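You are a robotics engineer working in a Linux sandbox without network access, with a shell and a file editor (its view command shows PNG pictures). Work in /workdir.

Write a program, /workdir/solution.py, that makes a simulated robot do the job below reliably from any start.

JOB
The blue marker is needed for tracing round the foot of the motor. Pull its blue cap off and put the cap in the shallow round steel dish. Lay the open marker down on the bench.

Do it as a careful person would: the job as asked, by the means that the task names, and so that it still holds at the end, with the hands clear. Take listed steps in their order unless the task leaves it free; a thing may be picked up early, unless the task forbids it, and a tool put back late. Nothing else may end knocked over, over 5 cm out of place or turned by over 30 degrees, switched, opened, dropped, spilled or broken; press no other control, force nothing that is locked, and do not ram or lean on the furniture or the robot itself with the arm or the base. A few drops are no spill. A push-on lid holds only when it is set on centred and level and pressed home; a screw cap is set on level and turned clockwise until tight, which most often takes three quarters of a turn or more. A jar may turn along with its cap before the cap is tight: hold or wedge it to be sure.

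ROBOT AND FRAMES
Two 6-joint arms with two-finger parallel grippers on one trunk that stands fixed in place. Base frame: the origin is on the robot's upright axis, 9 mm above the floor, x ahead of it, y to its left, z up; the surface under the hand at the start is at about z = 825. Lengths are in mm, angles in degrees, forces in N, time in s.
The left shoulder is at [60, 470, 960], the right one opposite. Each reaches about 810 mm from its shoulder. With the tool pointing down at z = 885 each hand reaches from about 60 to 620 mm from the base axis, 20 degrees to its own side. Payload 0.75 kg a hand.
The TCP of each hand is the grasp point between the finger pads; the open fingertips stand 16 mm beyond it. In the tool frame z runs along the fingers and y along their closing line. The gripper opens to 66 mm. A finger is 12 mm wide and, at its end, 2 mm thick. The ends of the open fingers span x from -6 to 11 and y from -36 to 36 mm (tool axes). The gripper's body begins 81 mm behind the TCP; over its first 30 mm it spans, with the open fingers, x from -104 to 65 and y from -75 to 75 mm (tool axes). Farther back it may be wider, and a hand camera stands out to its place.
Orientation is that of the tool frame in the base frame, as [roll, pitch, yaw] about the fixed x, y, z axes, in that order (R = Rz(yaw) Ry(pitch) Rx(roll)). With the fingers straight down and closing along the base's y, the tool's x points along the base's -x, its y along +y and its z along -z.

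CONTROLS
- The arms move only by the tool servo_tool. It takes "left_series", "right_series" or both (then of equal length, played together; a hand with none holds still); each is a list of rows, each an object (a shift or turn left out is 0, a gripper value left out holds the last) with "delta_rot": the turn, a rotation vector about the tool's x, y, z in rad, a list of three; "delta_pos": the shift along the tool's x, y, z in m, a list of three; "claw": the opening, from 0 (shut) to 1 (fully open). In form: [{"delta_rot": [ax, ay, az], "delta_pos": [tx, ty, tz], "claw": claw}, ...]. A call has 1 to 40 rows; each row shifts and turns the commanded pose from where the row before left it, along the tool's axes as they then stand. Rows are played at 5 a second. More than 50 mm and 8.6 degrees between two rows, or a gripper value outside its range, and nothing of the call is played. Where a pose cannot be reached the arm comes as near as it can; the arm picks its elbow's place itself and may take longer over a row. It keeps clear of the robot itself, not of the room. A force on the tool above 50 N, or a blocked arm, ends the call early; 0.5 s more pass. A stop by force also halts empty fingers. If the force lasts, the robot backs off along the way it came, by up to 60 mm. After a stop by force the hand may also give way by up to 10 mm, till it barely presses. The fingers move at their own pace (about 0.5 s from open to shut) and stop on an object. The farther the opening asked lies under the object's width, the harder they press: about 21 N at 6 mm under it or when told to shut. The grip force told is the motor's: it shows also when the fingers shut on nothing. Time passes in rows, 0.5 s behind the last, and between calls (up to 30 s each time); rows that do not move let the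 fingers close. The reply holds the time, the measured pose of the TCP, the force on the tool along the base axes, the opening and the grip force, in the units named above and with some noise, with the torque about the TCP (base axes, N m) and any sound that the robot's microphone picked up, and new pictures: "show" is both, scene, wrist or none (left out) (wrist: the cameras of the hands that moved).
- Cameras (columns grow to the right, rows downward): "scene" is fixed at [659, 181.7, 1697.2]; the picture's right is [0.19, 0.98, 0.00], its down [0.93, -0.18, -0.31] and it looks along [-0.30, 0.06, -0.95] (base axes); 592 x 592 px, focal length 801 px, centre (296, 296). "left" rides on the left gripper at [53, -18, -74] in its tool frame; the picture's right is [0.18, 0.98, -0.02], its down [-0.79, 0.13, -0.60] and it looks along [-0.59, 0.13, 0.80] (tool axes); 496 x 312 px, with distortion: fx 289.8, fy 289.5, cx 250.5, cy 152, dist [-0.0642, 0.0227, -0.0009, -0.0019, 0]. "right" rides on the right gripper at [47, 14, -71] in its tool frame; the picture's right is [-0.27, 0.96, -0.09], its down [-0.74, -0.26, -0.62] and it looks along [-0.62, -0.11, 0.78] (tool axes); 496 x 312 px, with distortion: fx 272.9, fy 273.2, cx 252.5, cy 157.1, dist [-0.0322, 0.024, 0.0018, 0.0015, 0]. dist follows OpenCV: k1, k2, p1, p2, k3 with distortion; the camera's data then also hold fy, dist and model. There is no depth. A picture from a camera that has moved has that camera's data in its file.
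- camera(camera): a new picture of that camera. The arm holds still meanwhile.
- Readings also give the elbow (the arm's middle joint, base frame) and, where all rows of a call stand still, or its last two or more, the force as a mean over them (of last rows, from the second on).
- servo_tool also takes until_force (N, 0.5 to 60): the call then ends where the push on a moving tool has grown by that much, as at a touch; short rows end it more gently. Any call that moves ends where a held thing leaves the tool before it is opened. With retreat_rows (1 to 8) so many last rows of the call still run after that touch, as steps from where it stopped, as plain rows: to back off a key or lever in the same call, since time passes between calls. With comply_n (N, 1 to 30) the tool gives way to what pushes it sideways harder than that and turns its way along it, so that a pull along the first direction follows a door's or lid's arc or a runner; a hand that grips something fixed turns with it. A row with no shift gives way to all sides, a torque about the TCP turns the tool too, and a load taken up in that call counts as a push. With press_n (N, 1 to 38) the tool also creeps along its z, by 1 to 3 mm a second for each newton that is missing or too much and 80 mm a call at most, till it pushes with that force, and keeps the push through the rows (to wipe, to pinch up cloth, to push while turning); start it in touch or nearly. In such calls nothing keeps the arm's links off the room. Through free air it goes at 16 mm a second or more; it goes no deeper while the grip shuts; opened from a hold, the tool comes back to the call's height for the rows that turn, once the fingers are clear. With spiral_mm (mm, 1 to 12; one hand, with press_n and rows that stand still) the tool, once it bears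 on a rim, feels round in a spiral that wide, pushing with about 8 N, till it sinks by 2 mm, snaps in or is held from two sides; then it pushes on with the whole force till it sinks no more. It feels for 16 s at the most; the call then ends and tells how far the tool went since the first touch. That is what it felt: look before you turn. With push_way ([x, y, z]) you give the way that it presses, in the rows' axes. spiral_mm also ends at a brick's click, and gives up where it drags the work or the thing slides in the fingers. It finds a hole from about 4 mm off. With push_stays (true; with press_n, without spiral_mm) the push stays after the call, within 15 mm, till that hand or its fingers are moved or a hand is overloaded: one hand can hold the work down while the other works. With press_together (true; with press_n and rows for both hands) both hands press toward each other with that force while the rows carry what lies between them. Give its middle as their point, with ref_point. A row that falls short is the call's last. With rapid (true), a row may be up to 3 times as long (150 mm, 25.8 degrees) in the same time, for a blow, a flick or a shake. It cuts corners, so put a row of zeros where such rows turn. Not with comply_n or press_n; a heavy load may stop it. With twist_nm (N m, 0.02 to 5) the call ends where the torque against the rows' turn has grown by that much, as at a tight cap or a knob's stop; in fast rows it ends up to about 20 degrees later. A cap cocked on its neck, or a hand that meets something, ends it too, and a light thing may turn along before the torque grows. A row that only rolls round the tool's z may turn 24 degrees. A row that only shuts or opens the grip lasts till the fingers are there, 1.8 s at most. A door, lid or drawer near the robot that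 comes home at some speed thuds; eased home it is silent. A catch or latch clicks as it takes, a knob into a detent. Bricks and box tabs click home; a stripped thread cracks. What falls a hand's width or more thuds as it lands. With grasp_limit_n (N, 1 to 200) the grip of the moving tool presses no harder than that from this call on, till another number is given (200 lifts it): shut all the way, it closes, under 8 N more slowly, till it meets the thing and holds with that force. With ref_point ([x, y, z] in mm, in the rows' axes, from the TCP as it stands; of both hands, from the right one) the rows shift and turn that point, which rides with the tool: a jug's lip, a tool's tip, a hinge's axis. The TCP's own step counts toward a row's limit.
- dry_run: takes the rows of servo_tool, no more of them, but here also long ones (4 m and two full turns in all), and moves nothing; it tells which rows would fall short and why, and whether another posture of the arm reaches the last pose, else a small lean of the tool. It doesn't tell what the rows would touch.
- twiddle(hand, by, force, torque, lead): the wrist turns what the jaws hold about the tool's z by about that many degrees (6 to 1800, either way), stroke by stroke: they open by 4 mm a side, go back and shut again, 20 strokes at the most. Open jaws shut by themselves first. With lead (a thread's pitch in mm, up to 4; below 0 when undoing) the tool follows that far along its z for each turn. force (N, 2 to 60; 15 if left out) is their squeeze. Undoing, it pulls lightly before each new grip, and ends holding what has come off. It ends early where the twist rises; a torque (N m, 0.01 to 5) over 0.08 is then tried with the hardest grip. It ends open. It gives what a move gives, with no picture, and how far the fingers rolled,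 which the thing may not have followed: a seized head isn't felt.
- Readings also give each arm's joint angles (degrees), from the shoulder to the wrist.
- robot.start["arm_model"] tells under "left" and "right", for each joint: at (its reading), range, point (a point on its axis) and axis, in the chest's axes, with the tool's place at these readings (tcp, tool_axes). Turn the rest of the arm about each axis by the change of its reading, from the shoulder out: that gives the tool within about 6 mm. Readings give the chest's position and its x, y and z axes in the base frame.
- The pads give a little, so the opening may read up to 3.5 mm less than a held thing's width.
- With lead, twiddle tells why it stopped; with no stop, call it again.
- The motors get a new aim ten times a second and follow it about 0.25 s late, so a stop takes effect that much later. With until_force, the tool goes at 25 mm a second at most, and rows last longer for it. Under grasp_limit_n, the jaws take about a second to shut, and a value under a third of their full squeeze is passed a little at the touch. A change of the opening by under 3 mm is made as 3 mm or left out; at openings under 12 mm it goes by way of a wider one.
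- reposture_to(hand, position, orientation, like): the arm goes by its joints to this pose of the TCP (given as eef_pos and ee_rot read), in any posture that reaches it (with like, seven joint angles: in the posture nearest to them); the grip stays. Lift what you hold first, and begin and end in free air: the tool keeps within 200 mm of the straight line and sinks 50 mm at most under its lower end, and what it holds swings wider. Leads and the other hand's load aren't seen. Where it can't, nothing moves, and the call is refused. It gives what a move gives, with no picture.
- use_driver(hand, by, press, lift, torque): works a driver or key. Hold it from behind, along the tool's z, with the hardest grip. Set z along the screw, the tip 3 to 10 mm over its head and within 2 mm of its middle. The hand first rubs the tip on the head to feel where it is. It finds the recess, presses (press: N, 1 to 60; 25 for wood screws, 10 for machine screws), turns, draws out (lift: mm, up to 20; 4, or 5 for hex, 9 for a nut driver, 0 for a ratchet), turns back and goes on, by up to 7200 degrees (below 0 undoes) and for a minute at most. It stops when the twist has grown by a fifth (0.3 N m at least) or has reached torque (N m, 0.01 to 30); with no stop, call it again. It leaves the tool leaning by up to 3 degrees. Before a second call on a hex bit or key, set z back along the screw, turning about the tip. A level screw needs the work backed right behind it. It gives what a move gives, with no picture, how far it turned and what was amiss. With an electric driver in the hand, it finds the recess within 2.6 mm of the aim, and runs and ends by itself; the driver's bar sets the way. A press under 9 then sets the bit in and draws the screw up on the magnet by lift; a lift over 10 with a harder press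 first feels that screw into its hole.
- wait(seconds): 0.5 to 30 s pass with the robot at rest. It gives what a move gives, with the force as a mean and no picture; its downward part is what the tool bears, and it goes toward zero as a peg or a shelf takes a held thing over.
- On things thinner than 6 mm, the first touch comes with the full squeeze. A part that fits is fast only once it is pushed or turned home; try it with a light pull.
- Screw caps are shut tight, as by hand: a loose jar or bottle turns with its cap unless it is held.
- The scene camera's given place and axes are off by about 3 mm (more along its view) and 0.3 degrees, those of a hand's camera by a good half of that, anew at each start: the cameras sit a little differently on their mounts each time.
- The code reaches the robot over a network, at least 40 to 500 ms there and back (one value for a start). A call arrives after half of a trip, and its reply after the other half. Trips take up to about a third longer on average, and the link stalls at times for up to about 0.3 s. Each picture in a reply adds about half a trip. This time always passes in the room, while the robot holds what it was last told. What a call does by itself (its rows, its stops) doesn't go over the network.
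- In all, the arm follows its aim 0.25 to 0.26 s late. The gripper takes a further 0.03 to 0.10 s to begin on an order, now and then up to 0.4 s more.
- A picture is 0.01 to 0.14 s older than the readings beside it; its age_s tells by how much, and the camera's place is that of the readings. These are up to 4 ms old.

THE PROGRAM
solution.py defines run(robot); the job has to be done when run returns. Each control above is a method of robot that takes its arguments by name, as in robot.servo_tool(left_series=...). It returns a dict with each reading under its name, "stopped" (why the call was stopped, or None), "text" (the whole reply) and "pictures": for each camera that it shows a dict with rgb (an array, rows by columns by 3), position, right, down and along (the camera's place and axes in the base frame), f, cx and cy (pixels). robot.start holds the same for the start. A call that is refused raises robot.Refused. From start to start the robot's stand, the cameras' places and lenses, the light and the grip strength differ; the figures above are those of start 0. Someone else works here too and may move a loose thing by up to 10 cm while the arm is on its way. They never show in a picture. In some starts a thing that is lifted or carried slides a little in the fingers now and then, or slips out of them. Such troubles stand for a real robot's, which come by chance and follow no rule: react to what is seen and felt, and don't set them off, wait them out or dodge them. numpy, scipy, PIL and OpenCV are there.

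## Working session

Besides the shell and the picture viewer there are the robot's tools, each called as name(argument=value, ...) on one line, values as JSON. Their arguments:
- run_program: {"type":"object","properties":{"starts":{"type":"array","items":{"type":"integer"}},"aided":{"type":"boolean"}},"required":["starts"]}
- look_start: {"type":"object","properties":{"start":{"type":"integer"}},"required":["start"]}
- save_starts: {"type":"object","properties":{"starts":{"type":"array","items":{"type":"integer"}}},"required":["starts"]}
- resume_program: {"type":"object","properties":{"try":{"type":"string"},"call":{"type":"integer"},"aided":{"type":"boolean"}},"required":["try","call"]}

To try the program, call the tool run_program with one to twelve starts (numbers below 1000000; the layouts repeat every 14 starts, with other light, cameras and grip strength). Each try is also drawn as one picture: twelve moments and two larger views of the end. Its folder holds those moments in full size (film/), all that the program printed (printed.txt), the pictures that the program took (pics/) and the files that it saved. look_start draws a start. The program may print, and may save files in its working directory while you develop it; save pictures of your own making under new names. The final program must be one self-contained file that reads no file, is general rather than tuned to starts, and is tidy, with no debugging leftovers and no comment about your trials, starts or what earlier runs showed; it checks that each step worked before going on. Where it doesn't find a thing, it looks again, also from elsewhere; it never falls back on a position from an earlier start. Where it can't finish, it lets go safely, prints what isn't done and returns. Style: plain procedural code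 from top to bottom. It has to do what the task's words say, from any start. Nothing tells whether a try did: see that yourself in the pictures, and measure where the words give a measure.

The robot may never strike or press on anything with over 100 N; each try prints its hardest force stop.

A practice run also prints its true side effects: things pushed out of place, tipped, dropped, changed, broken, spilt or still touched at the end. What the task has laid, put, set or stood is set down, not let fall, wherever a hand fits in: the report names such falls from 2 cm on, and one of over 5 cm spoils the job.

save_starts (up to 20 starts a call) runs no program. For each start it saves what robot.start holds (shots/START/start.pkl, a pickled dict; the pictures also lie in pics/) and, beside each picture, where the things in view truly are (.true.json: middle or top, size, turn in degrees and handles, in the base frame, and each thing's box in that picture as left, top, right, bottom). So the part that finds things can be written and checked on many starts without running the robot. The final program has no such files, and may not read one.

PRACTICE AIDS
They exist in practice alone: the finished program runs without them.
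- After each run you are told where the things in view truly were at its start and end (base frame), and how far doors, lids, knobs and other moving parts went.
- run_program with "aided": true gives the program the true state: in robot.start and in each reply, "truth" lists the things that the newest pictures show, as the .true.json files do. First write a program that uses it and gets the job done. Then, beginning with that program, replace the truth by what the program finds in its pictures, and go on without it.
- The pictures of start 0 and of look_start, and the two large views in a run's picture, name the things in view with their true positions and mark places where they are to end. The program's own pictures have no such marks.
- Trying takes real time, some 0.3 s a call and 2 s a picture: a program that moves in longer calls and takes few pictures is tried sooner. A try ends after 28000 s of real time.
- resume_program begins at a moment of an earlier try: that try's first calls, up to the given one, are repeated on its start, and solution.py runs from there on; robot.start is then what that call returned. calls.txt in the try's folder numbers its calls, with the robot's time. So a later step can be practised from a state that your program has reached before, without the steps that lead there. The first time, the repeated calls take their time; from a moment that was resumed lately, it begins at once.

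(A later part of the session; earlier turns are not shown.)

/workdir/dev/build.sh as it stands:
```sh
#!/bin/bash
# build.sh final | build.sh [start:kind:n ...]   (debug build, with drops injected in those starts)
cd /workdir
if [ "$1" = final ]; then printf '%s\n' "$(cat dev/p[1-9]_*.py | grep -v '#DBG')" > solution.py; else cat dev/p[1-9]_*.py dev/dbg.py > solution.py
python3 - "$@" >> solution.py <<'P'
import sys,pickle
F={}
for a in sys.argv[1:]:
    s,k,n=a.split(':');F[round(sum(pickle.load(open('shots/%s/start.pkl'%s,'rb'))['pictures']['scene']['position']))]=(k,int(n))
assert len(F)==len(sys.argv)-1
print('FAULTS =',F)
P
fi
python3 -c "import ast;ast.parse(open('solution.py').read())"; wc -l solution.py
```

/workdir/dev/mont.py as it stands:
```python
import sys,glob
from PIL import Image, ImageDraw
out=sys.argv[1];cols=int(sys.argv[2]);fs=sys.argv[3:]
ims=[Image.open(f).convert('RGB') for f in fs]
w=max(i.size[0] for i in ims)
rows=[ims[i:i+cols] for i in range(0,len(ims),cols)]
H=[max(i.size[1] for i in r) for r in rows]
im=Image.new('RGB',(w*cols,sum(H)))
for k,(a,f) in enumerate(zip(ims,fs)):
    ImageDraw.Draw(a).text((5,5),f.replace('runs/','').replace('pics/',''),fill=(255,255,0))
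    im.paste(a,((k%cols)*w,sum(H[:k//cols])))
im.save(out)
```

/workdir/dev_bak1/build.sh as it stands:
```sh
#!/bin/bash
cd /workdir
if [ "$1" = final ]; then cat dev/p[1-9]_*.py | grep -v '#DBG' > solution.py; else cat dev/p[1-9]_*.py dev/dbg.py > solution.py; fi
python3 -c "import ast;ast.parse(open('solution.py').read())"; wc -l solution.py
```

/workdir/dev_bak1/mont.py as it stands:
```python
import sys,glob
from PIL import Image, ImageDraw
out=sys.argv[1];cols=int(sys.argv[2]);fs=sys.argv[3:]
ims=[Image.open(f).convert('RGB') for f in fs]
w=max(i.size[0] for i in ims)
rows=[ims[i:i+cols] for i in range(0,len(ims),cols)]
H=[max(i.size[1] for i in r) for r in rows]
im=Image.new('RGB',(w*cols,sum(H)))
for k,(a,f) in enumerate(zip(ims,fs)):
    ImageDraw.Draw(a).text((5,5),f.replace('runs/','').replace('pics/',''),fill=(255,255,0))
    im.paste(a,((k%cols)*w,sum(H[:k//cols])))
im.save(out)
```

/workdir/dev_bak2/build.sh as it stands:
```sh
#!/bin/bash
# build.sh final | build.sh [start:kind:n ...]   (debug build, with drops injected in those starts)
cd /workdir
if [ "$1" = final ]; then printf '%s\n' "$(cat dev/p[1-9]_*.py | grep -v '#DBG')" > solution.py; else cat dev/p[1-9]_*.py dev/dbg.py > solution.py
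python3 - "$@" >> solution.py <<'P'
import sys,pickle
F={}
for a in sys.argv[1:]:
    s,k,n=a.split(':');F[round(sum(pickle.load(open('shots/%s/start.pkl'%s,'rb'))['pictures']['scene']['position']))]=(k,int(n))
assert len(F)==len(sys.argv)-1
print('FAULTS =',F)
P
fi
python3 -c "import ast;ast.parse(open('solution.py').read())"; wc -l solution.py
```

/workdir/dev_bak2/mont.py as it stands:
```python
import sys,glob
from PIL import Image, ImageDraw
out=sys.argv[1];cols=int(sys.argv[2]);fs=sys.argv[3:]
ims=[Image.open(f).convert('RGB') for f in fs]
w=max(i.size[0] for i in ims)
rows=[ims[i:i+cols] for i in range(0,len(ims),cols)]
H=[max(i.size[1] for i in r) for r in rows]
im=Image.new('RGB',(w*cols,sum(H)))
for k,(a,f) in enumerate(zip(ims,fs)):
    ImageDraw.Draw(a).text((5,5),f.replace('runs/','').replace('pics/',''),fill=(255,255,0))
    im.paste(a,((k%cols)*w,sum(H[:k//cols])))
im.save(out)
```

run_program(starts=[1400,1401,1402,1403,1404,1405,1406,1407,1408,1410,1412,1413])

```text
start 1400: the program ran to its end; ended at 157 s after 86 calls; force stops 0; side effects: none; picture: runs/022_start1400/film.png
truly, at the start (base frame, mm): blue marker middle [594.0, 347.0, 815.0], turned 96.0 degrees; steel parts dish middle [385.0, 389.0, 844.0], turned -99.0 degrees; yellow pliers middle [587.0, 421.0, 814.0], turned -155.0 degrees; pliers handle middle [581.0, 394.0, 814.0], turned to 0.0 degrees (shut 0.0, open 32.0); spray can cap middle [675.0, 407.0, 920.0], turned -174.0 degrees; spray button middle [675.0, 407.0, 925.0], slid to -0.0 (shut 0.0, open 3.0); thin drill bit middle [591.0, 606.0, 826.0], turned 85.0 degrees; wide-head screw middle [583.0, 641.0, 828.0], turned 138.0 degrees; cutting oil can middle [675.0, 407.0, 861.0], turned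 -174.0 degrees; marker cap middle [643.0, 351.0, 815.0], turned 96.0 degrees; measuring jug middle [665.0, 30.0, 877.0], turned 154.0 degrees; slim screw middle [652.0, 646.0, 827.0], turned -169.0 degrees; drill battery middle [722.0, 531.0, 861.0], turned -148.0 degrees
truly, at the end (base frame, mm): blue marker middle [598.0, 344.0, 815.0], turned 98.0 degrees; marker cap middle [383.0, 391.0, 845.0], turned 75.0 degrees; steel parts dish middle [385.0, 389.0, 844.0], turned -99.0 degrees; yellow pliers middle [587.0, 421.0, 814.0], turned -155.0 degrees; pliers handle middle [581.0, 394.0, 814.0], turned to 0.0 degrees (shut 0.0, open 32.0); vice screw bar middle [622.0, -344.0, 852.0], turned to 0.0 degrees (shut 0.0, open 200.0); vice jaw middle [626.0, -272.0, 875.0], slid to -0.0 (shut 0.0, open 78.0); spray can cap middle [675.0, 407.0, 920.0], turned -174.0 degrees; spray button middle [675.0, 407.0, 925.0], slid to -0.0 (shut 0.0, open 3.0); thin drill bit middle [591.0, 606.0, 826.0], turned 85.0 degrees; cutting oil can middle [675.0, 407.0, 861.0], turned -174.0 degrees
truly, parts that move: pliers handle turns from 0 (shut) to 32 (open) degrees: 0 at the start, 0 to 0 on the way, 0 at the end; spray button slides from 0 (shut) to 3 (open) mm: -0 at the start, -0 to -0 on the way, -0 at the end; vice jaw slides from 0 (shut) to 78 (open) mm: -0 at the start, -0 to -0 on the way, -0 at the end; drill battery release key turns from 0 (shut) to 12 (open) degrees: -0 at the start, -0 to -0 on the way, -0 at the end; drill torque collar turns from 0 (shut) to 300 (open) degrees: 120 at the start, 120 to 120 on the way, 120 at the end; drill chuck turns from 0 (shut) to 1440 (open) degrees: 1172.4 at the start, 1172.4 to 1172.4 on the way, 1172.4 at the end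; vice screw bar turns from 0 (shut) to 200 (open) degrees: 0 at the start, 0 to 0 on the way, 0 at the end
Done.

start 1401: the program ran to its end; ended at 142 s after 84 calls; force stops 0; side effects: none; picture: runs/022_start1401/film.png
truly, at the start (base frame, mm): blue marker middle [561.0, 17.0, 800.0], turned 97.0 degrees; steel parts dish middle [365.0, 5.0, 829.0], turned -109.0 degrees; measuring jug middle [570.0, -312.0, 864.0], turned 127.0 degrees; pliers handle middle [548.0, 63.0, 799.0], turned to 0.0 degrees (shut 0.0, open 32.0); yellow pliers middle [552.0, 88.0, 799.0], turned -153.0 degrees; spray can cap middle [638.0, 77.0, 901.0], turned -172.0 degrees; spray button middle [638.0, 77.0, 906.0], slid to -0.0 (shut 0.0, open 3.0); marker cap middle [608.0, 23.0, 800.0], turned 97.0 degrees; thin drill bit middle [552.0, 267.0, 811.0], turned 87.0 degrees; wide-head screw middle [543.0, 300.0, 812.0], turned 139.0 degrees; cutting oil can middle [638.0, 77.0, 845.0], turned -172.0 degrees
truly, at the end (base frame, mm): blue marker middle [557.0, 15.0, 800.0], turned 91.0 degrees; short screw middle [556.0, 398.0, 812.0], turned -50.0 degrees; wide-head screw middle [543.0, 300.0, 812.0], turned 139.0 degrees; measuring jug middle [570.0, -312.0, 864.0], turned 127.0 degrees; thin drill bit middle [552.0, 267.0, 811.0], turned 87.0 degrees; slim screw middle [610.0, 307.0, 811.0], turned -167.0 degrees; vice jaw middle [608.0, -577.0, 858.0], slid to -0.0 (shut 0.0, open 75.0); marker cap middle [370.0, 10.0, 830.0], turned 33.0 degrees; steel parts dish middle [364.0, 4.0, 829.0], turned -109.0 degrees
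truly, parts that move: pliers handle turns from 0 (shut) to 32 (open) degrees: 0 at the start, 0 to 0 on the way, 0 at the end; spray button slides from 0 (shut) to 3 (open) mm: -0 at the start, -0 to -0 on the way, -0 at the end; vice jaw slides from 0 (shut) to 75 (open) mm: -0 at the start, -0 to -0 on the way, -0 at the end; drill trigger slides from 0 (shut) to 7 (open) mm: -0 at the start, -0 to -0 on the way, -0 at the end; drill torque collar turns from 0 (shut) to 300 (open) degrees: 120 at the start, 120 to 120 on the way, 120 at the end
Done.

start 1402: the program ran to its end; ended at 152 s after 86 calls; force stops 0; side effects: none; picture: runs/022_start1402/film.png
truly, at the start (base frame, mm): blue marker middle [620.0, -40.0, 790.0], turned 106.0 degrees; thin drill bit middle [573.0, 208.0, 801.0], turned 95.0 degrees; steel parts dish middle [433.0, -61.0, 819.0], turned -73.0 degrees; wide-head screw middle [559.0, 240.0, 803.0], turned 148.0 degrees; yellow pliers middle [601.0, 29.0, 789.0], turned -144.0 degrees; pliers handle middle [600.0, 4.0, 789.0], turned to 0.0 degrees (shut 0.0, open 32.0); slim screw middle [625.0, 256.0, 802.0], turned -158.0 degrees; spray can cap middle [715.0, 51.0, 892.0], turned -145.0 degrees; spray button middle [715.0, 51.0, 897.0], slid to -0.0 (shut 0.0, open 3.0); drill battery middle [711.0, 158.0, 835.0], turned -137.0 degrees; taped splice middle [605.0, 395.0, 841.0], turned 154.0 degrees; cutting oil can middle [715.0, 51.0, 835.0], turned -145.0 degrees; marker cap middle [666.0, -27.0, 790.0], turned 106.0 degrees; drill battery release key middle [756.0, 124.0, 834.0], turned to -0.0 degrees (shut 0.0, open 12.0); measuring jug middle [723.0, -292.0, 854.0], turned 120.0 degrees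; electric motor middle [699.0, 440.0, 889.0], turned -149.0 degrees
truly, at the end (base frame, mm): blue marker middle [633.0, -34.0, 791.0], turned 114.0 degrees; marker cap middle [421.0, -72.0, 820.0], turned 137.0 degrees; steel parts dish middle [433.0, -61.0, 819.0], turned -72.0 degrees
truly, parts that move: pliers handle turns from 0 (shut) to 32 (open) degrees: 0 at the start, 0 to 0 on the way, 0 at the end; spray button slides from 0 (shut) to 3 (open) mm: -0 at the start, -0 to -0 on the way, -0 at the end; drill battery release key turns from 0 (shut) to 12 (open) degrees: -0 at the start, -0 to -0 on the way, -0 at the end; drill trigger slides from 0 (shut) to 8 (open) mm: -0 at the start, -0 to -0 on the way, -0 at the end; drill torque collar turns from 0 (shut) to 300 (open) degrees: 120 at the start, 120 to 120 on the way, 120 at the end; motor fan turns from 0 (shut) to 360 (open) degrees: -0 at the start, -0 to -0 on the way, -0 at the end; drill chuck turns from 0 (shut) to 1440 (open) degrees: 1172.4 at the start, 1172.4 to 1172.4 on the way, 1172.4 at the end; drill direction switch slides from -4 (shut) to 4 (open) mm: 3.8 at the start, 3.8 to 3.8 on the way, 3.8 at the end
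Done.

start 1403: the program ran to its end; ended at 139 s after 85 calls; force stops 0; side effects: none; picture: runs/022_start1403/film.png
truly, at the start (base frame, mm): blue marker middle [685.0, 274.0, 919.0], turned 105.0 degrees; steel parts dish middle [470.0, 249.0, 954.0], turned -99.0 degrees; yellow pliers middle [664.0, 353.0, 918.0], turned -145.0 degrees; pliers handle middle [663.0, 324.0, 918.0], turned to 0.0 degrees (shut 0.0, open 32.0); thin drill bit middle [635.0, 556.0, 931.0], turned 95.0 degrees; marker cap middle [738.0, 288.0, 919.0], turned 105.0 degrees; spray can cap middle [783.0, 351.0, 1035.0], turned 178.0 degrees; slim screw middle [694.0, 611.0, 932.0], turned -159.0 degrees; cutting oil can middle [783.0, 351.0, 971.0], turned 178.0 degrees; short screw middle [619.0, 706.0, 933.0], turned -42.0 degrees
truly, at the end (base frame, mm): blue marker middle [686.0, 275.0, 919.0], turned 106.0 degrees; marker cap middle [465.0, 257.0, 955.0], turned 64.0 degrees; steel parts dish middle [470.0, 249.0, 954.0], turned -99.0 degrees; yellow pliers middle [664.0, 353.0, 918.0], turned -145.0 degrees; thin drill bit middle [635.0, 556.0, 931.0], turned 95.0 degrees; pliers handle middle [663.0, 324.0, 918.0], turned to 0.0 degrees (shut 0.0, open 32.0)
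truly, parts that move: pliers handle turns from 0 (shut) to 32 (open) degrees: 0 at the start, 0 to 0 on the way, 0 at the end; spray button slides from 0 (shut) to 3 (open) mm: -0 at the start, -0 to -0 on the way, -0 at the end; drill trigger slides from 0 (shut) to 9 (open) mm: -0 at the start, -0 to -0 on the way, -0 at the end; drill torque collar turns from 0 (shut) to 300 (open) degrees: 120 at the start, 120 to 120 on the way, 120 at the end; drill battery release key turns from 0 (shut) to 12 (open) degrees: -0 at the start, -0 to -0 on the way, -0 at the end; vice jaw slides from 0 (shut) to 86 (open) mm: 0 at the start, 0 to 0 on the way, 0 at the end
Done.

start 1404: the program ran to its end; ended at 146 s after 84 calls; force stops 0; side effects: none; picture: runs/022_start1404/film.png
truly, at the start (base frame, mm): blue marker middle [754.0, 368.0, 900.0], turned 102.0 degrees; steel parts dish middle [528.0, 384.0, 932.0], turned -71.0 degrees
truly, at the end (base frame, mm): blue marker middle [763.0, 364.0, 900.0], turned 97.0 degrees; marker cap middle [533.0, 385.0, 933.0], turned 76.0 degrees; steel parts dish middle [528.0, 384.0, 932.0], turned -71.0 degrees
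truly, parts that move: pliers handle turns from 0 (shut) to 32 (open) degrees: 0 at the start, 0 to 0 on the way, 0 at the end; spray button slides from 0 (shut) to 3 (open) mm: -0 at the start, -0 to -0 on the way, -0 at the end; drill chuck turns from 0 (shut) to 1440 (open) degrees: 1172.4 at the start, 1172.4 to 1172.4 on the way, 1172.4 at the end; vice jaw slides from 0 (shut) to 84 (open) mm: -0 at the start, -0 to -0 on the way, -0 at the end; vice screw bar turns from 0 (shut) to 200 (open) degrees: 0 at the start, 0 to 0 on the way, 0 at the end
Done.

start 1405: the program ran to its end; ended at 152 s after 88 calls; force stops 0; side effects: none; picture: runs/022_start1405/film.png
truly, at the start (base frame, mm): blue marker middle [624.0, -44.0, 791.0], turned 95.0 degrees; steel parts dish middle [427.0, -36.0, 819.0], turned -107.0 degrees; thin drill bit middle [626.0, 208.0, 802.0], turned 84.0 degrees; yellow pliers middle [619.0, 28.0, 790.0], turned -156.0 degrees; wide-head screw middle [619.0, 242.0, 804.0], turned 137.0 degrees; pliers handle middle [613.0, 3.0, 790.0], turned to 0.0 degrees (shut 0.0, open 32.0); short screw middle [636.0, 340.0, 803.0], turned -53.0 degrees; slim screw middle [686.0, 245.0, 803.0], turned -170.0 degrees; spray can cap middle [726.0, 21.0, 893.0], turned -166.0 degrees; spray button middle [726.0, 21.0, 898.0], slid to -0.0 (shut 0.0, open 3.0); marker cap middle [672.0, -40.0, 791.0], turned 95.0 degrees; cutting oil can middle [726.0, 21.0, 836.0], turned -166.0 degrees; drill battery middle [752.0, 132.0, 836.0], turned -149.0 degrees
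truly, at the end (base frame, mm): blue marker middle [629.0, -38.0, 792.0], turned 105.0 degrees; measuring jug middle [590.0, -324.0, 848.0], turned 164.0 degrees; marker cap middle [425.0, -30.0, 821.0], turned 142.0 degrees; steel parts dish middle [427.0, -33.0, 819.0], turned -107.0 degrees
truly, parts that move: pliers handle turns from 0 (shut) to 32 (open) degrees: 0 at the start, 0 to 0 on the way, 0 at the end; spray button slides from 0 (shut) to 3 (open) mm: -0 at the start, -0 to -0 on the way, -0 at the end; drill trigger slides from 0 (shut) to 8 (open) mm: -0 at the start, -0 to -0 on the way, -0 at the end; drill battery release key turns from 0 (shut) to 12 (open) degrees: -0 at the start, -0 to -0 on the way, -0 at the end; black turntable top turns from 0 (shut) to 360 (open) degrees: -0 at the start, -0 to -0 on the way, -0 at the end; drill torque collar turns from 0 (shut) to 300 (open) degrees: 120 at the start, 120 to 120 on the way, 120 at the end; drill chuck turns from 0 (shut) to 1440 (open) degrees: 1172.4 at the start, 1172.4 to 1172.4 on the way, 1172.4 at the end; drill direction switch slides from -4 (shut) to 4 (open) mm: 3.8 at the start, 3.8 to 3.8 on the way, 3.8 at the end
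Done.

start 1406: the program ran to its end; ended at 274 s after 131 calls; force stops 0; side effects: none; picture: runs/022_start1406/film.png
truly, at the start (base frame, mm): blue marker middle [635.0, 132.0, 902.0], turned 104.0 degrees; steel parts dish middle [411.0, 131.0, 936.0], turned -84.0 degrees; yellow pliers middle [616.0, 210.0, 901.0], turned -147.0 degrees; pliers handle middle [615.0, 182.0, 901.0], turned to 0.0 degrees (shut 0.0, open 32.0); thin drill bit middle [593.0, 411.0, 914.0], turned 93.0 degrees; wide-head screw middle [579.0, 447.0, 916.0], turned 146.0 degrees; measuring jug middle [671.0, -168.0, 970.0], turned 170.0 degrees; spray can cap middle [714.0, 209.0, 1016.0], turned -166.0 degrees; spray button middle [714.0, 209.0, 1022.0], slid to -0.0 (shut 0.0, open 3.0); marker cap middle [688.0, 144.0, 902.0], turned 104.0 degrees; cutting oil can middle [714.0, 209.0, 953.0], turned -166.0 degrees
truly, at the end (base frame, mm): blue marker middle [644.0, 118.0, 902.0], turned 101.0 degrees; marker cap middle [410.0, 143.0, 937.0], turned 45.0 degrees; steel parts dish middle [416.0, 134.0, 936.0], turned -84.0 degrees; wide-head screw middle [579.0, 447.0, 916.0], turned 146.0 degrees; thin drill bit middle [593.0, 411.0, 914.0], turned 93.0 degrees; short screw middle [581.0, 559.0, 916.0], turned -44.0 degrees; slim screw middle [653.0, 463.0, 915.0], turned -161.0 degrees; yellow pliers middle [616.0, 210.0, 901.0], turned -147.0 degrees
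truly, parts that move: pliers handle turns from 0 (shut) to 32 (open) degrees: 0 at the start, 0 to 0 on the way, 0 at the end; spray button slides from 0 (shut) to 3 (open) mm: -0 at the start, -0 to -0 on the way, -0 at the end; drill torque collar turns from 0 (shut) to 300 (open) degrees: 120 at the start, 120 to 120 on the way, 120 at the end; drill chuck turns from 0 (shut) to 1440 (open) degrees: 1172.4 at the start, 1172.4 to 1172.4 on the way, 1172.4 at the end; drill battery release key turns from 0 (shut) to 12 (open) degrees: -0 at the start, -0 to -0 on the way, -0 at the end
Done.

start 1407: the program ran to its end; ended at 150 s after 85 calls; force stops 0; side effects: none; picture: runs/022_start1407/film.png
truly, at the start (base frame, mm): blue marker middle [607.0, -36.0, 803.0], turned 104.0 degrees; steel parts dish middle [410.0, -65.0, 832.0], turned -91.0 degrees; measuring jug middle [627.0, -373.0, 865.0], turned 163.0 degrees; pliers handle middle [588.0, 8.0, 802.0], turned to 0.0 degrees (shut 0.0, open 32.0); yellow pliers middle [590.0, 34.0, 802.0], turned -146.0 degrees; marker cap middle [654.0, -24.0, 803.0], turned 104.0 degrees; thin drill bit middle [567.0, 212.0, 814.0], turned 94.0 degrees; wide-head screw middle [554.0, 244.0, 815.0], turned 146.0 degrees; spray can cap middle [705.0, 52.0, 904.0], turned -151.0 degrees; spray button middle [705.0, 52.0, 910.0], slid to -0.0 (shut 0.0, open 3.0); short screw middle [554.0, 343.0, 815.0], turned -43.0 degrees
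truly, at the end (base frame, mm): blue marker middle [619.0, -32.0, 803.0], turned 110.0 degrees; short screw middle [554.0, 343.0, 815.0], turned -43.0 degrees; wide-head screw middle [554.0, 244.0, 815.0], turned 146.0 degrees; measuring jug middle [627.0, -373.0, 865.0], turned 163.0 degrees; marker cap middle [409.0, -70.0, 833.0], turned 140.0 degrees; thin drill bit middle [567.0, 212.0, 814.0], turned 94.0 degrees; steel parts dish middle [410.0, -65.0, 832.0], turned -91.0 degrees; slim screw middle [620.0, 259.0, 814.0], turned -160.0 degrees
truly, parts that move: pliers handle turns from 0 (shut) to 32 (open) degrees: 0 at the start, 0 to 0 on the way, 0 at the end; spray button slides from 0 (shut) to 3 (open) mm: -0 at the start, -0 to -0 on the way, -0 at the end; motor fan turns from 0 (shut) to 360 (open) degrees: -0 at the start, -0 to -0 on the way, -0 at the end; drill battery release key turns from 0 (shut) to 12 (open) degrees: -0 at the start, -0 to -0 on the way, -0 at the end; drill trigger slides from 0 (shut) to 7 (open) mm: -0 at the start, -0 to -0 on the way, -0 at the end; black turntable top turns from 0 (shut) to 360 (open) degrees: -0 at the start, -0 to -0 on the way, -0 at the end
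Done.

start 1408: the program ran to its end; ended at 133 s after 74 calls; force stops 0; side effects: none; picture: runs/022_start1408/film.png
truly, at the start (base frame, mm): blue marker middle [600.0, -6.0, 801.0], turned 98.0 degrees; steel parts dish middle [399.0, 21.0, 829.0], turned -93.0 degrees; thin drill bit middle [585.0, 244.0, 811.0], turned 88.0 degrees; wide-head screw middle [576.0, 277.0, 813.0], turned 141.0 degrees; yellow pliers middle [590.0, 65.0, 800.0], turned -152.0 degrees; pliers handle middle [586.0, 40.0, 800.0], turned to 0.0 degrees (shut 0.0, open 32.0); slim screw middle [642.0, 285.0, 812.0], turned -166.0 degrees; drill battery middle [715.0, 177.0, 845.0], turned -145.0 degrees; spray can cap middle [713.0, 52.0, 902.0], turned 131.0 degrees; spray button middle [713.0, 52.0, 907.0], slid to -0.0 (shut 0.0, open 3.0); marker cap middle [647.0, 1.0, 801.0], turned 98.0 degrees; grey motor lead middle [700.0, 378.0, 915.0]; cutting oil can middle [713.0, 52.0, 846.0], turned 131.0 degrees; blue motor lead middle [722.0, 389.0, 919.0]; measuring jug middle [596.0, -253.0, 858.0], turned 165.0 degrees
truly, at the end (base frame, mm): blue marker middle [609.0, 7.0, 801.0], turned 99.0 degrees; measuring jug middle [596.0, -253.0, 858.0], turned 165.0 degrees; steel parts dish middle [397.0, 18.0, 829.0], turned -93.0 degrees; marker cap middle [403.0, 8.0, 830.0], turned -147.0 degrees
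truly, parts that move: pliers handle turns from 0 (shut) to 32 (open) degrees: 0 at the start, 0 to 0 on the way, 0 at the end; spray button slides from 0 (shut) to 3 (open) mm: -0 at the start, -0 to -0 on the way, -0 at the end; drill battery release key turns from 0 (shut) to 12 (open) degrees: -0 at the start, -0 to -0 on the way, -0 at the end; drill trigger slides from 0 (shut) to 7 (open) mm: -0 at the start, -0 to -0 on the way, -0 at the end; drill torque collar turns from 0 (shut) to 300 (open) degrees: 120 at the start, 120 to 120 on the way, 120 at the end
Done.

start 1410: the program ran to its end; ended at 159 s after 80 calls; force stops 0; side effects: none; picture: runs/022_start1410/film.png
truly, at the start (base frame, mm): blue marker middle [593.0, 26.0, 799.0], turned 101.0 degrees; steel parts dish middle [397.0, 12.0, 829.0], turned -74.0 degrees; yellow pliers middle [579.0, 97.0, 798.0], turned -149.0 degrees; thin drill bit middle [566.0, 279.0, 810.0], turned 91.0 degrees; pliers handle middle [576.0, 71.0, 799.0], turned to 0.0 degrees (shut 0.0, open 32.0); wide-head screw middle [555.0, 312.0, 812.0], turned 143.0 degrees; measuring jug middle [613.0, -249.0, 859.0], turned 124.0 degrees; spray can cap middle [697.0, 82.0, 902.0], turned -161.0 degrees; spray button middle [697.0, 82.0, 908.0], slid to -0.0 (shut 0.0, open 3.0); marker cap middle [640.0, 35.0, 799.0], turned 101.0 degrees; slim screw middle [622.0, 324.0, 811.0], turned -163.0 degrees; cutting oil can middle [697.0, 82.0, 845.0], turned -161.0 degrees; drill battery middle [701.0, 217.0, 844.0], turned -142.0 degrees
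truly, at the end (base frame, mm): blue marker middle [598.0, 27.0, 800.0], turned 96.0 degrees; thin drill bit middle [566.0, 279.0, 810.0], turned 91.0 degrees; measuring jug middle [613.0, -249.0, 859.0], turned 124.0 degrees; marker cap middle [398.0, 17.0, 830.0], turned 39.0 degrees; steel parts dish middle [397.0, 12.0, 829.0], turned -74.0 degrees
truly, parts that move: pliers handle turns from 0 (shut) to 32 (open) degrees: 0 at the start, 0 to 0 on the way, 0 at the end; spray button slides from 0 (shut) to 3 (open) mm: -0 at the start, -0 to -0 on the way, -0 at the end; drill trigger slides from 0 (shut) to 8 (open) mm: -0 at the start, -0 to -0 on the way, -0 at the end; drill direction switch slides from -4 (shut) to 4 (open) mm: 3.8 at the start, 3.8 to 3.8 on the way, 3.8 at the end; drill chuck turns from 0 (shut) to 1440 (open) degrees: 1172.4 at the start, 1172.4 to 1172.4 on the way, 1172.4 at the end; drill battery release key turns from 0 (shut) to 12 (open) degrees: -0 at the start, -0 to -0 on the way, -0 at the end; drill torque collar turns from 0 (shut) to 300 (open) degrees: 120 at the start, 120 to 120 on the way, 120 at the end
Done.

start 1412: the program ran to its end; ended at 156 s after 85 calls; force stops 0; side effects: none; picture: runs/022_start1412/film.png
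truly, at the start (base frame, mm): blue marker middle [616.0, 41.0, 790.0], turned 105.0 degrees; steel parts dish middle [423.0, 15.0, 819.0], turned -82.0 degrees; thin drill bit middle [572.0, 288.0, 801.0], turned 95.0 degrees; yellow pliers middle [598.0, 109.0, 789.0], turned -145.0 degrees; wide-head screw middle [559.0, 320.0, 803.0], turned 147.0 degrees; pliers handle middle [597.0, 85.0, 789.0], turned to 0.0 degrees (shut 0.0, open 32.0); spray can cap middle [712.0, 102.0, 892.0], turned -148.0 degrees; spray button middle [712.0, 102.0, 897.0], slid to -0.0 (shut 0.0, open 3.0); short screw middle [558.0, 420.0, 802.0], turned -42.0 degrees; slim screw middle [625.0, 336.0, 801.0], turned -159.0 degrees
truly, at the end (base frame, mm): blue marker middle [625.0, 38.0, 790.0], turned 99.0 degrees; short screw middle [558.0, 420.0, 802.0], turned -42.0 degrees; wide-head screw middle [559.0, 320.0, 803.0], turned 147.0 degrees; thin drill bit middle [572.0, 288.0, 801.0], turned 95.0 degrees; slim screw middle [625.0, 336.0, 801.0], turned -159.0 degrees
truly, parts that move: pliers handle turns from 0 (shut) to 32 (open) degrees: 0 at the start, 0 to 0 on the way, 0 at the end; spray button slides from 0 (shut) to 3 (open) mm: -0 at the start, -0 to -0 on the way, -0 at the end; drill battery release key turns from 0 (shut) to 12 (open) degrees: -0 at the start, -0 to -0 on the way, -0 at the end; drill trigger slides from 0 (shut) to 8 (open) mm: -0 at the start, -0 to -0 on the way, -0 at the end; drill direction switch slides from -4 (shut) to 4 (open) mm: 3.8 at the start, 3.8 to 3.8 on the way, 3.8 at the end
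Done.

start 1413: the program ran to its end; ended at 143 s after 82 calls; force stops 0; side effects: none; picture: runs/022_start1413/film.png
truly, at the start (base frame, mm): blue marker middle [600.0, 54.0, 804.0], turned 105.0 degrees; steel parts dish middle [406.0, 20.0, 832.0], turned -80.0 degrees; thin drill bit middle [557.0, 301.0, 815.0], turned 95.0 degrees; wide-head screw middle [544.0, 334.0, 816.0], turned 147.0 degrees; yellow pliers middle [582.0, 123.0, 803.0], turned -145.0 degrees; pliers handle middle [581.0, 97.0, 803.0], turned to 0.0 degrees (shut 0.0, open 32.0); spray can cap middle [669.0, 124.0, 905.0], turned -164.0 degrees; spray button middle [669.0, 124.0, 911.0], slid to -0.0 (shut 0.0, open 3.0); short screw middle [544.0, 433.0, 816.0], turned -43.0 degrees; slim screw middle [610.0, 349.0, 815.0], turned -159.0 degrees; marker cap middle [647.0, 66.0, 804.0], turned 105.0 degrees; measuring jug middle [659.0, -265.0, 865.0], turned 153.0 degrees; cutting oil can middle [669.0, 124.0, 849.0], turned -164.0 degrees; grey motor lead middle [656.0, 448.0, 919.0]; drill battery middle [694.0, 249.0, 848.0], turned -138.0 degrees; taped splice middle [592.0, 487.0, 855.0], turned 153.0 degrees
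truly, at the end (base frame, mm): blue marker middle [607.0, 47.0, 804.0], turned 97.0 degrees; short screw middle [544.0, 433.0, 816.0], turned -43.0 degrees; wide-head screw middle [544.0, 334.0, 816.0], turned 147.0 degrees; thin drill bit middle [557.0, 301.0, 815.0], turned 95.0 degrees; taped splice middle [592.0, 487.0, 855.0], turned 153.0 degrees; grey motor lead middle [656.0, 448.0, 919.0]; blue motor lead middle [678.0, 462.0, 922.0]; marker cap middle [410.0, 21.0, 833.0], turned 35.0 degrees; measuring jug middle [659.0, -265.0, 865.0], turned 153.0 degrees; steel parts dish middle [406.0, 20.0, 832.0], turned -80.0 degrees
truly, parts that move: pliers handle turns from 0 (shut) to 32 (open) degrees: 0 at the start, 0 to 0 on the way, 0 at the end; spray button slides from 0 (shut) to 3 (open) mm: -0 at the start, -0 to -0 on the way, -0 at the end; drill battery release key turns from 0 (shut) to 12 (open) degrees: -0 at the start, -0 to -0 on the way, -0 at the end; drill trigger slides from 0 (shut) to 7 (open) mm: -0 at the start, -0 to -0 on the way, -0 at the end; drill torque collar turns from 0 (shut) to 300 (open) degrees: 120 at the start, 120 to 120 on the way, 120 at the end
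Done.
```

View /workdir/runs/022_start1406/film.png

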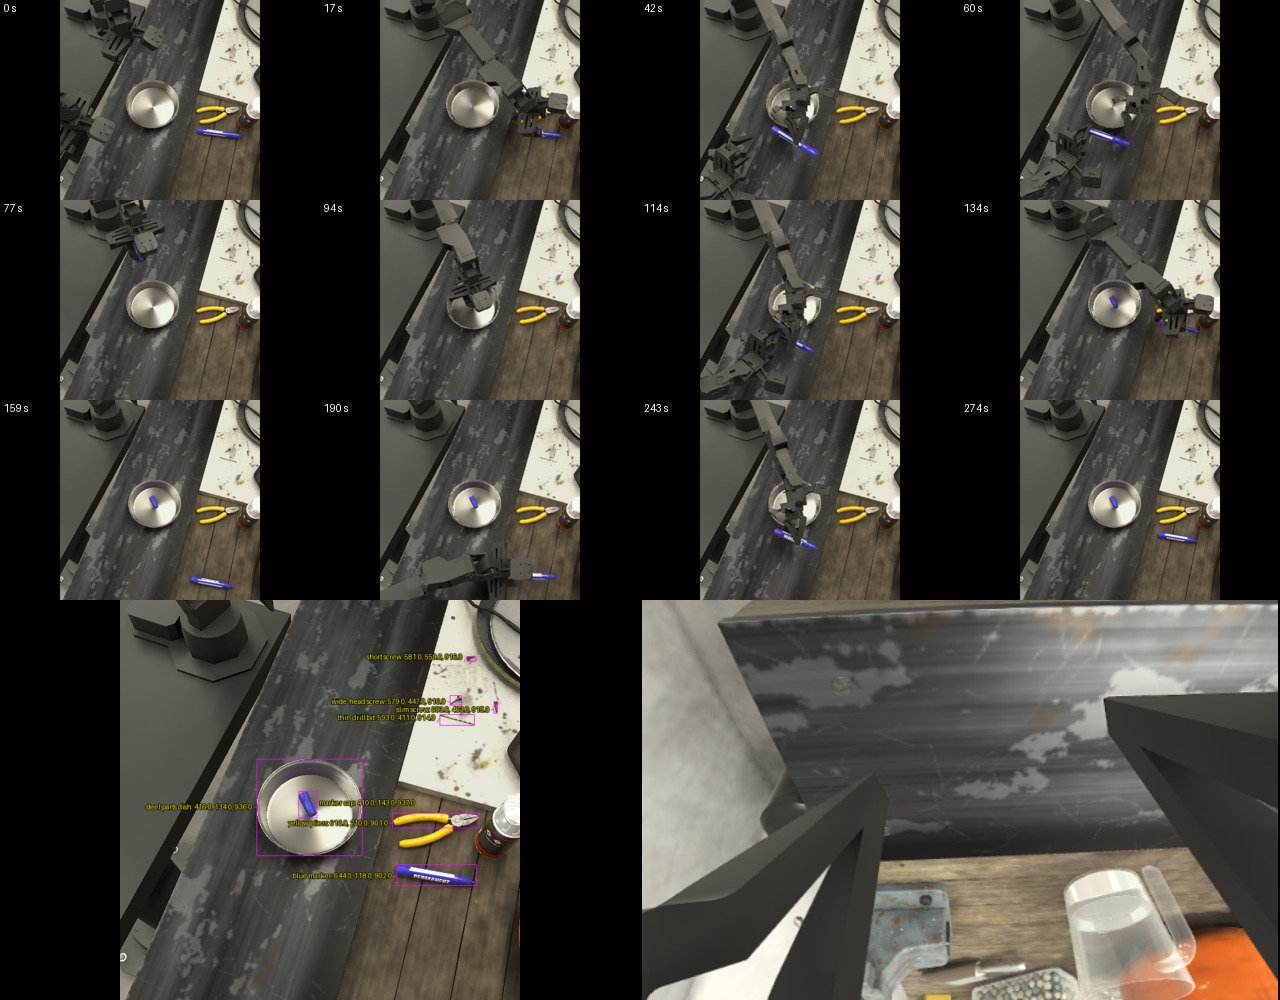

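```bash
cd /workdir && ls runs/022_start1406/pics/*.png | xargs -n1 basename | sed 's/.png//' | tr '\n' ' '; echo; ls runs/022_start1408/pics/*.png | xargs -n1 basename | sed 's/.png//' | tr '\n' ' '; echo; head -3 runs/022_start1406/calls.txt | cut -c1-200; ls runs/022_start1406/film
```

```text
000_left 000_right 000_scene 002_scene 004_left 007_left 011_left 013_left 019_left 029_right 031_right 034_right 040_left 043_left 045_left 052_left 053_scene 056_scene 070_left 071_scene 072_left 075_left 077_left 080_left 082_left 104_left 106_scene 108_right 110_right 114_right 116_right 122_right 132_left 134_left 137_left 159_left 
000_left 000_right 000_scene 002_scene 004_right 007_right 011_right 013_right 019_right 029_left 031_left 034_left 039_right 041_right 044_right 046_right 053_left 054_scene 057_scene 068_left 069_scene 070_left 090_right 
1 3.7 s servo_tool
2 4.0 s camera
3 7.7 s servo_tool
00_0s.png
01_17s.png
02_42s.png
03_60s.png
04_77s.png
05_94s.png
06_114s.png
07_134s.png
08_159s.png
09_190s.png
10_243s.png
11_274s.png
```

```bash
cd /workdir && sed -n '66,92p' runs/022_start1406/calls.txt | tr '\n' ';'; python3 dev/mont.py view/m.png 2 runs/022_start1406/pics/{080_left,082_left,104_left,159_left}.png; cp solution.py /tmp/final1.py
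```

```text
66 117.1 s camera;67 119.4 s servo_tool;68 121.0 s servo_tool;69 123.1 s servo_tool;70 127.5 s servo_tool;71 132.2 s servo_tool;72 134.4 s servo_tool;73 136.5 s servo_tool;74 138.1 s servo_tool;75 139.7 s servo_tool;76 141.3 s servo_tool;77 143.0 s servo_tool;78 144.6 s servo_tool;79 146.2 s servo_tool;80 148.3 s servo_tool;81 150.3 s servo_tool;82 153.8 s servo_tool;83 154.1 s camera;84 158.3 s servo_tool;85 158.6 s camera;86 162.7 s servo_tool;87 163.1 s camera;88 165.2 s servo_tool;89 165.6 s camera;90 169.5 s servo_tool;91 171.8 s servo_tool;92 172.1 s camera;
```

View /workdir/view/m.png

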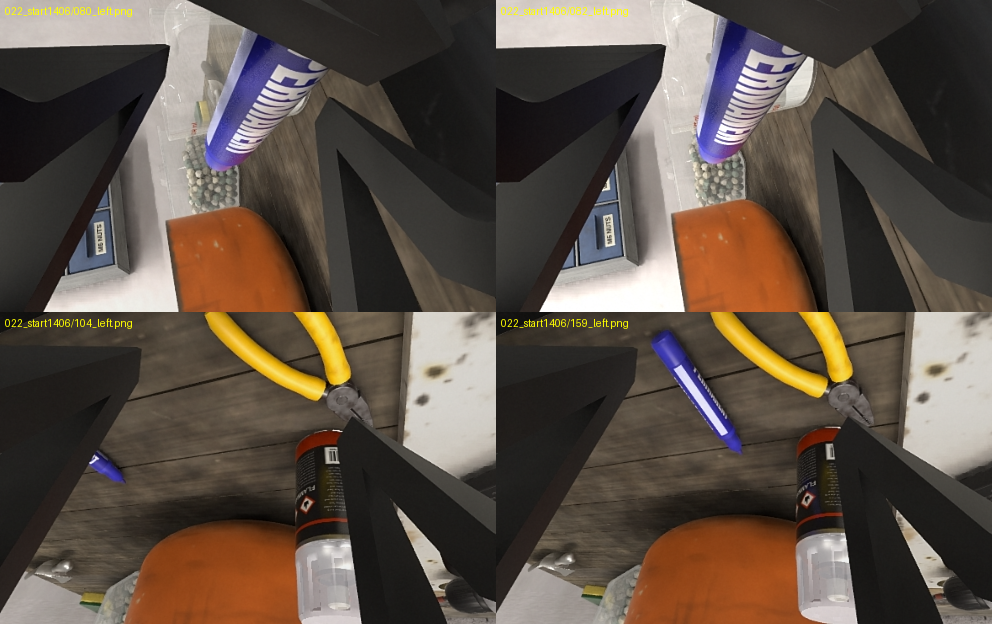

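```bash
cd /workdir && cat > solution.py <<'E'
import numpy as np
def show(r):
    t=[t for t in r.get('truth') or [] if t['name']=='blue marker']
    print(round(r['time'],1),r.get('left_eef_pos'),r.get('left_opening'),r.get('left_force'),t and (t[0]['centre'],t[0]['yaw'],t[0]['tilt']))
def run(robot):
    show(robot.start)
    for i in range(5):
        show(robot.camera(camera='left' if i<3 else 'scene'))
E
```

```text
(no output)
```

resume_program(try="022_start1406", call=78, aided=true)

```text
start 1406: the program crashed; ended at 145 s after 1 calls; force stops 0; side effects: marker is still touched; picture: runs/023_start1406/film.png
truly, at the start (base frame, mm): blue marker middle [635.0, 132.0, 902.0], turned 104.0 degrees; steel parts dish middle [411.0, 131.0, 936.0], turned -84.0 degrees; yellow pliers middle [616.0, 210.0, 901.0], turned -147.0 degrees; pliers handle middle [615.0, 182.0, 901.0], turned to 0.0 degrees (shut 0.0, open 32.0); thin drill bit middle [593.0, 411.0, 914.0], turned 93.0 degrees; wide-head screw middle [579.0, 447.0, 916.0], turned 146.0 degrees; measuring jug middle [671.0, -168.0, 970.0], turned 170.0 degrees; spray can cap middle [714.0, 209.0, 1016.0], turned -166.0 degrees; spray button middle [714.0, 209.0, 1022.0], slid to -0.0 (shut 0.0, open 3.0); marker cap middle [688.0, 144.0, 902.0], turned 104.0 degrees; cutting oil can middle [714.0, 209.0, 953.0], turned -166.0 degrees
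truly, at the end (base frame, mm): blue marker middle [641.0, 130.0, 926.0], turned 99.0 degrees; pliers handle middle [615.0, 182.0, 901.0], turned to 0.0 degrees (shut 0.0, open 32.0); yellow pliers middle [616.0, 210.0, 901.0], turned -147.0 degrees; cutting oil can middle [714.0, 209.0, 953.0], turned -166.0 degrees; spray button middle [714.0, 209.0, 1022.0], slid to -0.0 (shut 0.0, open 3.0); spray can cap middle [714.0, 209.0, 1016.0], turned -166.0 degrees; steel parts dish middle [416.0, 134.0, 936.0], turned -84.0 degrees; drill battery middle [746.0, 349.0, 952.0], turned -140.0 degrees; marker cap middle [410.0, 143.0, 937.0], turned 45.0 degrees; orange tumbler bowl middle [928.0, 98.0, 980.0], turned -92.0 degrees; thin drill bit middle [593.0, 411.0, 914.0], turned 93.0 degrees; measuring jug middle [671.0, -168.0, 970.0], turned 170.0 degrees; wide-head screw middle [579.0, 447.0, 916.0], turned 146.0 degrees; slim screw middle [653.0, 463.0, 915.0], turned -161.0 degrees; short screw middle [581.0, 559.0, 916.0], turned -44.0 degrees
truly, parts that move: pliers handle turns from 0 (shut) to 32 (open) degrees: 0 at the start, 0 to 0 on the way, 0 at the end; spray button slides from 0 (shut) to 3 (open) mm: -0 at the start, -0 to -0 on the way, -0 at the end
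144.6 [648.0, 128.7, 933.1] 15.4 [21.5, -15.4, 2.4] ([641.0, 130.0, 926.0], 99.0, 90)
Traceback (most recent call last):
  File "solution.py", line 8, in run
    show(robot.camera(camera='left' if i<3 else 'scene'))
    ~~~~^^^^^^^^^^^^^^^^^^^^^^^^^^^^^^^^^^^^^^^^^^^^^^^^^
  File "solution.py", line 4, in show
    print(round(r['time'],1),r.get('left_eef_pos'),r.get('left_opening'),r.get('left_force'),t and (t[0]['centre'],t[0]['yaw'],t[0]['tilt']))
                ~^^^^^^^^
KeyError: 'time'
```

resume_program(try="022_start1406", call=79, aided=true)

```text
start 1406: the program crashed; ended at 147 s after 1 calls; force stops 0; side effects: none; picture: runs/024_start1406/film.png
truly, at the start (base frame, mm): blue marker middle [635.0, 132.0, 902.0], turned 104.0 degrees; steel parts dish middle [411.0, 131.0, 936.0], turned -84.0 degrees; yellow pliers middle [616.0, 210.0, 901.0], turned -147.0 degrees; pliers handle middle [615.0, 182.0, 901.0], turned to 0.0 degrees (shut 0.0, open 32.0); thin drill bit middle [593.0, 411.0, 914.0], turned 93.0 degrees; wide-head screw middle [579.0, 447.0, 916.0], turned 146.0 degrees; measuring jug middle [671.0, -168.0, 970.0], turned 170.0 degrees; spray can cap middle [714.0, 209.0, 1016.0], turned -166.0 degrees; spray button middle [714.0, 209.0, 1022.0], slid to -0.0 (shut 0.0, open 3.0); marker cap middle [688.0, 144.0, 902.0], turned 104.0 degrees; cutting oil can middle [714.0, 209.0, 953.0], turned -166.0 degrees
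truly, at the end (base frame, mm): blue marker middle [665.0, -13.0, 902.0], turned 101.0 degrees; pliers handle middle [615.0, 182.0, 901.0], turned to 0.0 degrees (shut 0.0, open 32.0); yellow pliers middle [616.0, 210.0, 901.0], turned -147.0 degrees; cutting oil can middle [714.0, 209.0, 953.0], turned -166.0 degrees; spray button middle [714.0, 209.0, 1022.0], slid to -0.0 (shut 0.0, open 3.0); spray can cap middle [714.0, 209.0, 1016.0], turned -166.0 degrees; steel parts dish middle [416.0, 134.0, 936.0], turned -84.0 degrees; drill battery middle [746.0, 349.0, 952.0], turned -140.0 degrees; marker cap middle [410.0, 143.0, 937.0], turned 45.0 degrees; orange tumbler bowl middle [928.0, 98.0, 980.0], turned -92.0 degrees; thin drill bit middle [593.0, 411.0, 914.0], turned 93.0 degrees; measuring jug middle [671.0, -168.0, 970.0], turned 170.0 degrees; wide-head screw middle [579.0, 447.0, 916.0], turned 146.0 degrees; slim screw middle [653.0, 463.0, 915.0], turned -161.0 degrees; short screw middle [581.0, 559.0, 916.0], turned -44.0 degrees
truly, parts that move: pliers handle turns from 0 (shut) to 32 (open) degrees: 0 at the start, 0 to 0 on the way, 0 at the end; spray button slides from 0 (shut) to 3 (open) mm: -0 at the start, -0 to -0 on the way, -0 at the end
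146.2 [648.0, 128.4, 933.2] 29.3 [24.6, -17.9, 3.1] ([658.0, 22.0, 902.0], 101.0, 90)
Traceback (most recent call last):
  File "solution.py", line 8, in run
    show(robot.camera(camera='left' if i<3 else 'scene'))
    ~~~~^^^^^^^^^^^^^^^^^^^^^^^^^^^^^^^^^^^^^^^^^^^^^^^^^
  File "solution.py", line 4, in show
    print(round(r['time'],1),r.get('left_eef_pos'),r.get('left_opening'),r.get('left_force'),t and (t[0]['centre'],t[0]['yaw'],t[0]['tilt']))
                ~^^^^^^^^
KeyError: 'time'
```

resume_program(try="022_start1406", call=80, aided=true)

```text
start 1406: the program crashed; ended at 149 s after 1 calls; force stops 0; side effects: none; picture: runs/025_start1406/film.png
truly, at the start (base frame, mm): blue marker middle [635.0, 132.0, 902.0], turned 104.0 degrees; steel parts dish middle [411.0, 131.0, 936.0], turned -84.0 degrees; yellow pliers middle [616.0, 210.0, 901.0], turned -147.0 degrees; pliers handle middle [615.0, 182.0, 901.0], turned to 0.0 degrees (shut 0.0, open 32.0); thin drill bit middle [593.0, 411.0, 914.0], turned 93.0 degrees; wide-head screw middle [579.0, 447.0, 916.0], turned 146.0 degrees; measuring jug middle [671.0, -168.0, 970.0], turned 170.0 degrees; spray can cap middle [714.0, 209.0, 1016.0], turned -166.0 degrees; spray button middle [714.0, 209.0, 1022.0], slid to -0.0 (shut 0.0, open 3.0); marker cap middle [688.0, 144.0, 902.0], turned 104.0 degrees; cutting oil can middle [714.0, 209.0, 953.0], turned -166.0 degrees
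truly, at the end (base frame, mm): blue marker middle [668.0, -23.0, 902.0], turned 101.0 degrees; pliers handle middle [615.0, 182.0, 901.0], turned to 0.0 degrees (shut 0.0, open 32.0); cutting oil can middle [714.0, 209.0, 953.0], turned -166.0 degrees; yellow pliers middle [616.0, 210.0, 901.0], turned -147.0 degrees; spray button middle [714.0, 209.0, 1022.0], slid to -0.0 (shut 0.0, open 3.0); spray can cap middle [714.0, 209.0, 1016.0], turned -166.0 degrees; steel parts dish middle [416.0, 134.0, 936.0], turned -84.0 degrees; marker cap middle [410.0, 143.0, 937.0], turned 45.0 degrees; drill battery middle [746.0, 349.0, 952.0], turned -140.0 degrees; orange tumbler bowl middle [928.0, 98.0, 980.0], turned -92.0 degrees; thin drill bit middle [593.0, 411.0, 914.0], turned 93.0 degrees; measuring jug middle [671.0, -168.0, 970.0], turned 170.0 degrees; wide-head screw middle [579.0, 447.0, 916.0], turned 146.0 degrees; slim screw middle [653.0, 463.0, 915.0], turned -161.0 degrees; short screw middle [581.0, 559.0, 916.0], turned -44.0 degrees
truly, parts that move: pliers handle turns from 0 (shut) to 32 (open) degrees: 0 at the start, 0 to 0 on the way, 0 at the end; spray button slides from 0 (shut) to 3 (open) mm: -0 at the start, -0 to -0 on the way, -0 at the end
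148.3 [643.5, 130.9, 970.2] 29.3 [-3.8, 3.3, -8.4] ([668.0, -23.0, 902.0], 101.0, 90)
Traceback (most recent call last):
  File "solution.py", line 8, in run
    show(robot.camera(camera='left' if i<3 else 'scene'))
    ~~~~^^^^^^^^^^^^^^^^^^^^^^^^^^^^^^^^^^^^^^^^^^^^^^^^^
  File "solution.py", line 4, in show
    print(round(r['time'],1),r.get('left_eef_pos'),r.get('left_opening'),r.get('left_force'),t and (t[0]['centre'],t[0]['yaw'],t[0]['tilt']))
                ~^^^^^^^^
KeyError: 'time'
```

```bash
cd /workdir && bash dev/build.sh
```

```text
1090 solution.py
```

run_program(starts=[1406], aided=true)

```text
start 1406: the program ran to its end; ended at 157 s after 83 calls; force stops 0; side effects: none; picture: runs/026_start1406/film.png
truly, at the start (base frame, mm): blue marker middle [635.0, 132.0, 902.0], turned 104.0 degrees; steel parts dish middle [411.0, 131.0, 936.0], turned -84.0 degrees; yellow pliers middle [616.0, 210.0, 901.0], turned -147.0 degrees; pliers handle middle [615.0, 182.0, 901.0], turned to 0.0 degrees (shut 0.0, open 32.0); thin drill bit middle [593.0, 411.0, 914.0], turned 93.0 degrees; wide-head screw middle [579.0, 447.0, 916.0], turned 146.0 degrees; measuring jug middle [671.0, -168.0, 970.0], turned 170.0 degrees; spray can cap middle [714.0, 209.0, 1016.0], turned -166.0 degrees; spray button middle [714.0, 209.0, 1022.0], slid to -0.0 (shut 0.0, open 3.0); marker cap middle [688.0, 144.0, 902.0], turned 104.0 degrees; cutting oil can middle [714.0, 209.0, 953.0], turned -166.0 degrees
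truly, at the end (base frame, mm): blue marker middle [639.0, 125.0, 902.0], turned 94.0 degrees; marker cap middle [407.0, 141.0, 937.0], turned 46.0 degrees; steel parts dish middle [413.0, 129.0, 936.0], turned -84.0 degrees; wide-head screw middle [579.0, 447.0, 916.0], turned 146.0 degrees; thin drill bit middle [593.0, 411.0, 914.0], turned 93.0 degrees; short screw middle [581.0, 559.0, 916.0], turned -44.0 degrees; slim screw middle [653.0, 463.0, 915.0], turned -161.0 degrees; yellow pliers middle [616.0, 210.0, 901.0], turned -147.0 degrees
truly, parts that move: pliers handle turns from 0 (shut) to 32 (open) degrees: 0 at the start, 0 to 0 on the way, 0 at the end; spray button slides from 0 (shut) to 3 (open) mm: -0 at the start, -0 to -0 on the way, -0 at the end; drill torque collar turns from 0 (shut) to 300 (open) degrees: 120 at the start, 120 to 120 on the way, 120 at the end; drill chuck turns from 0 (shut) to 1440 (open) degrees: 1172.4 at the start, 1172.4 to 1172.4 on the way, 1172.4 at the end; drill battery release key turns from 0 (shut) to 12 (open) degrees: -0 at the start, -0 to -0 on the way, -0 at the end
Done.
```

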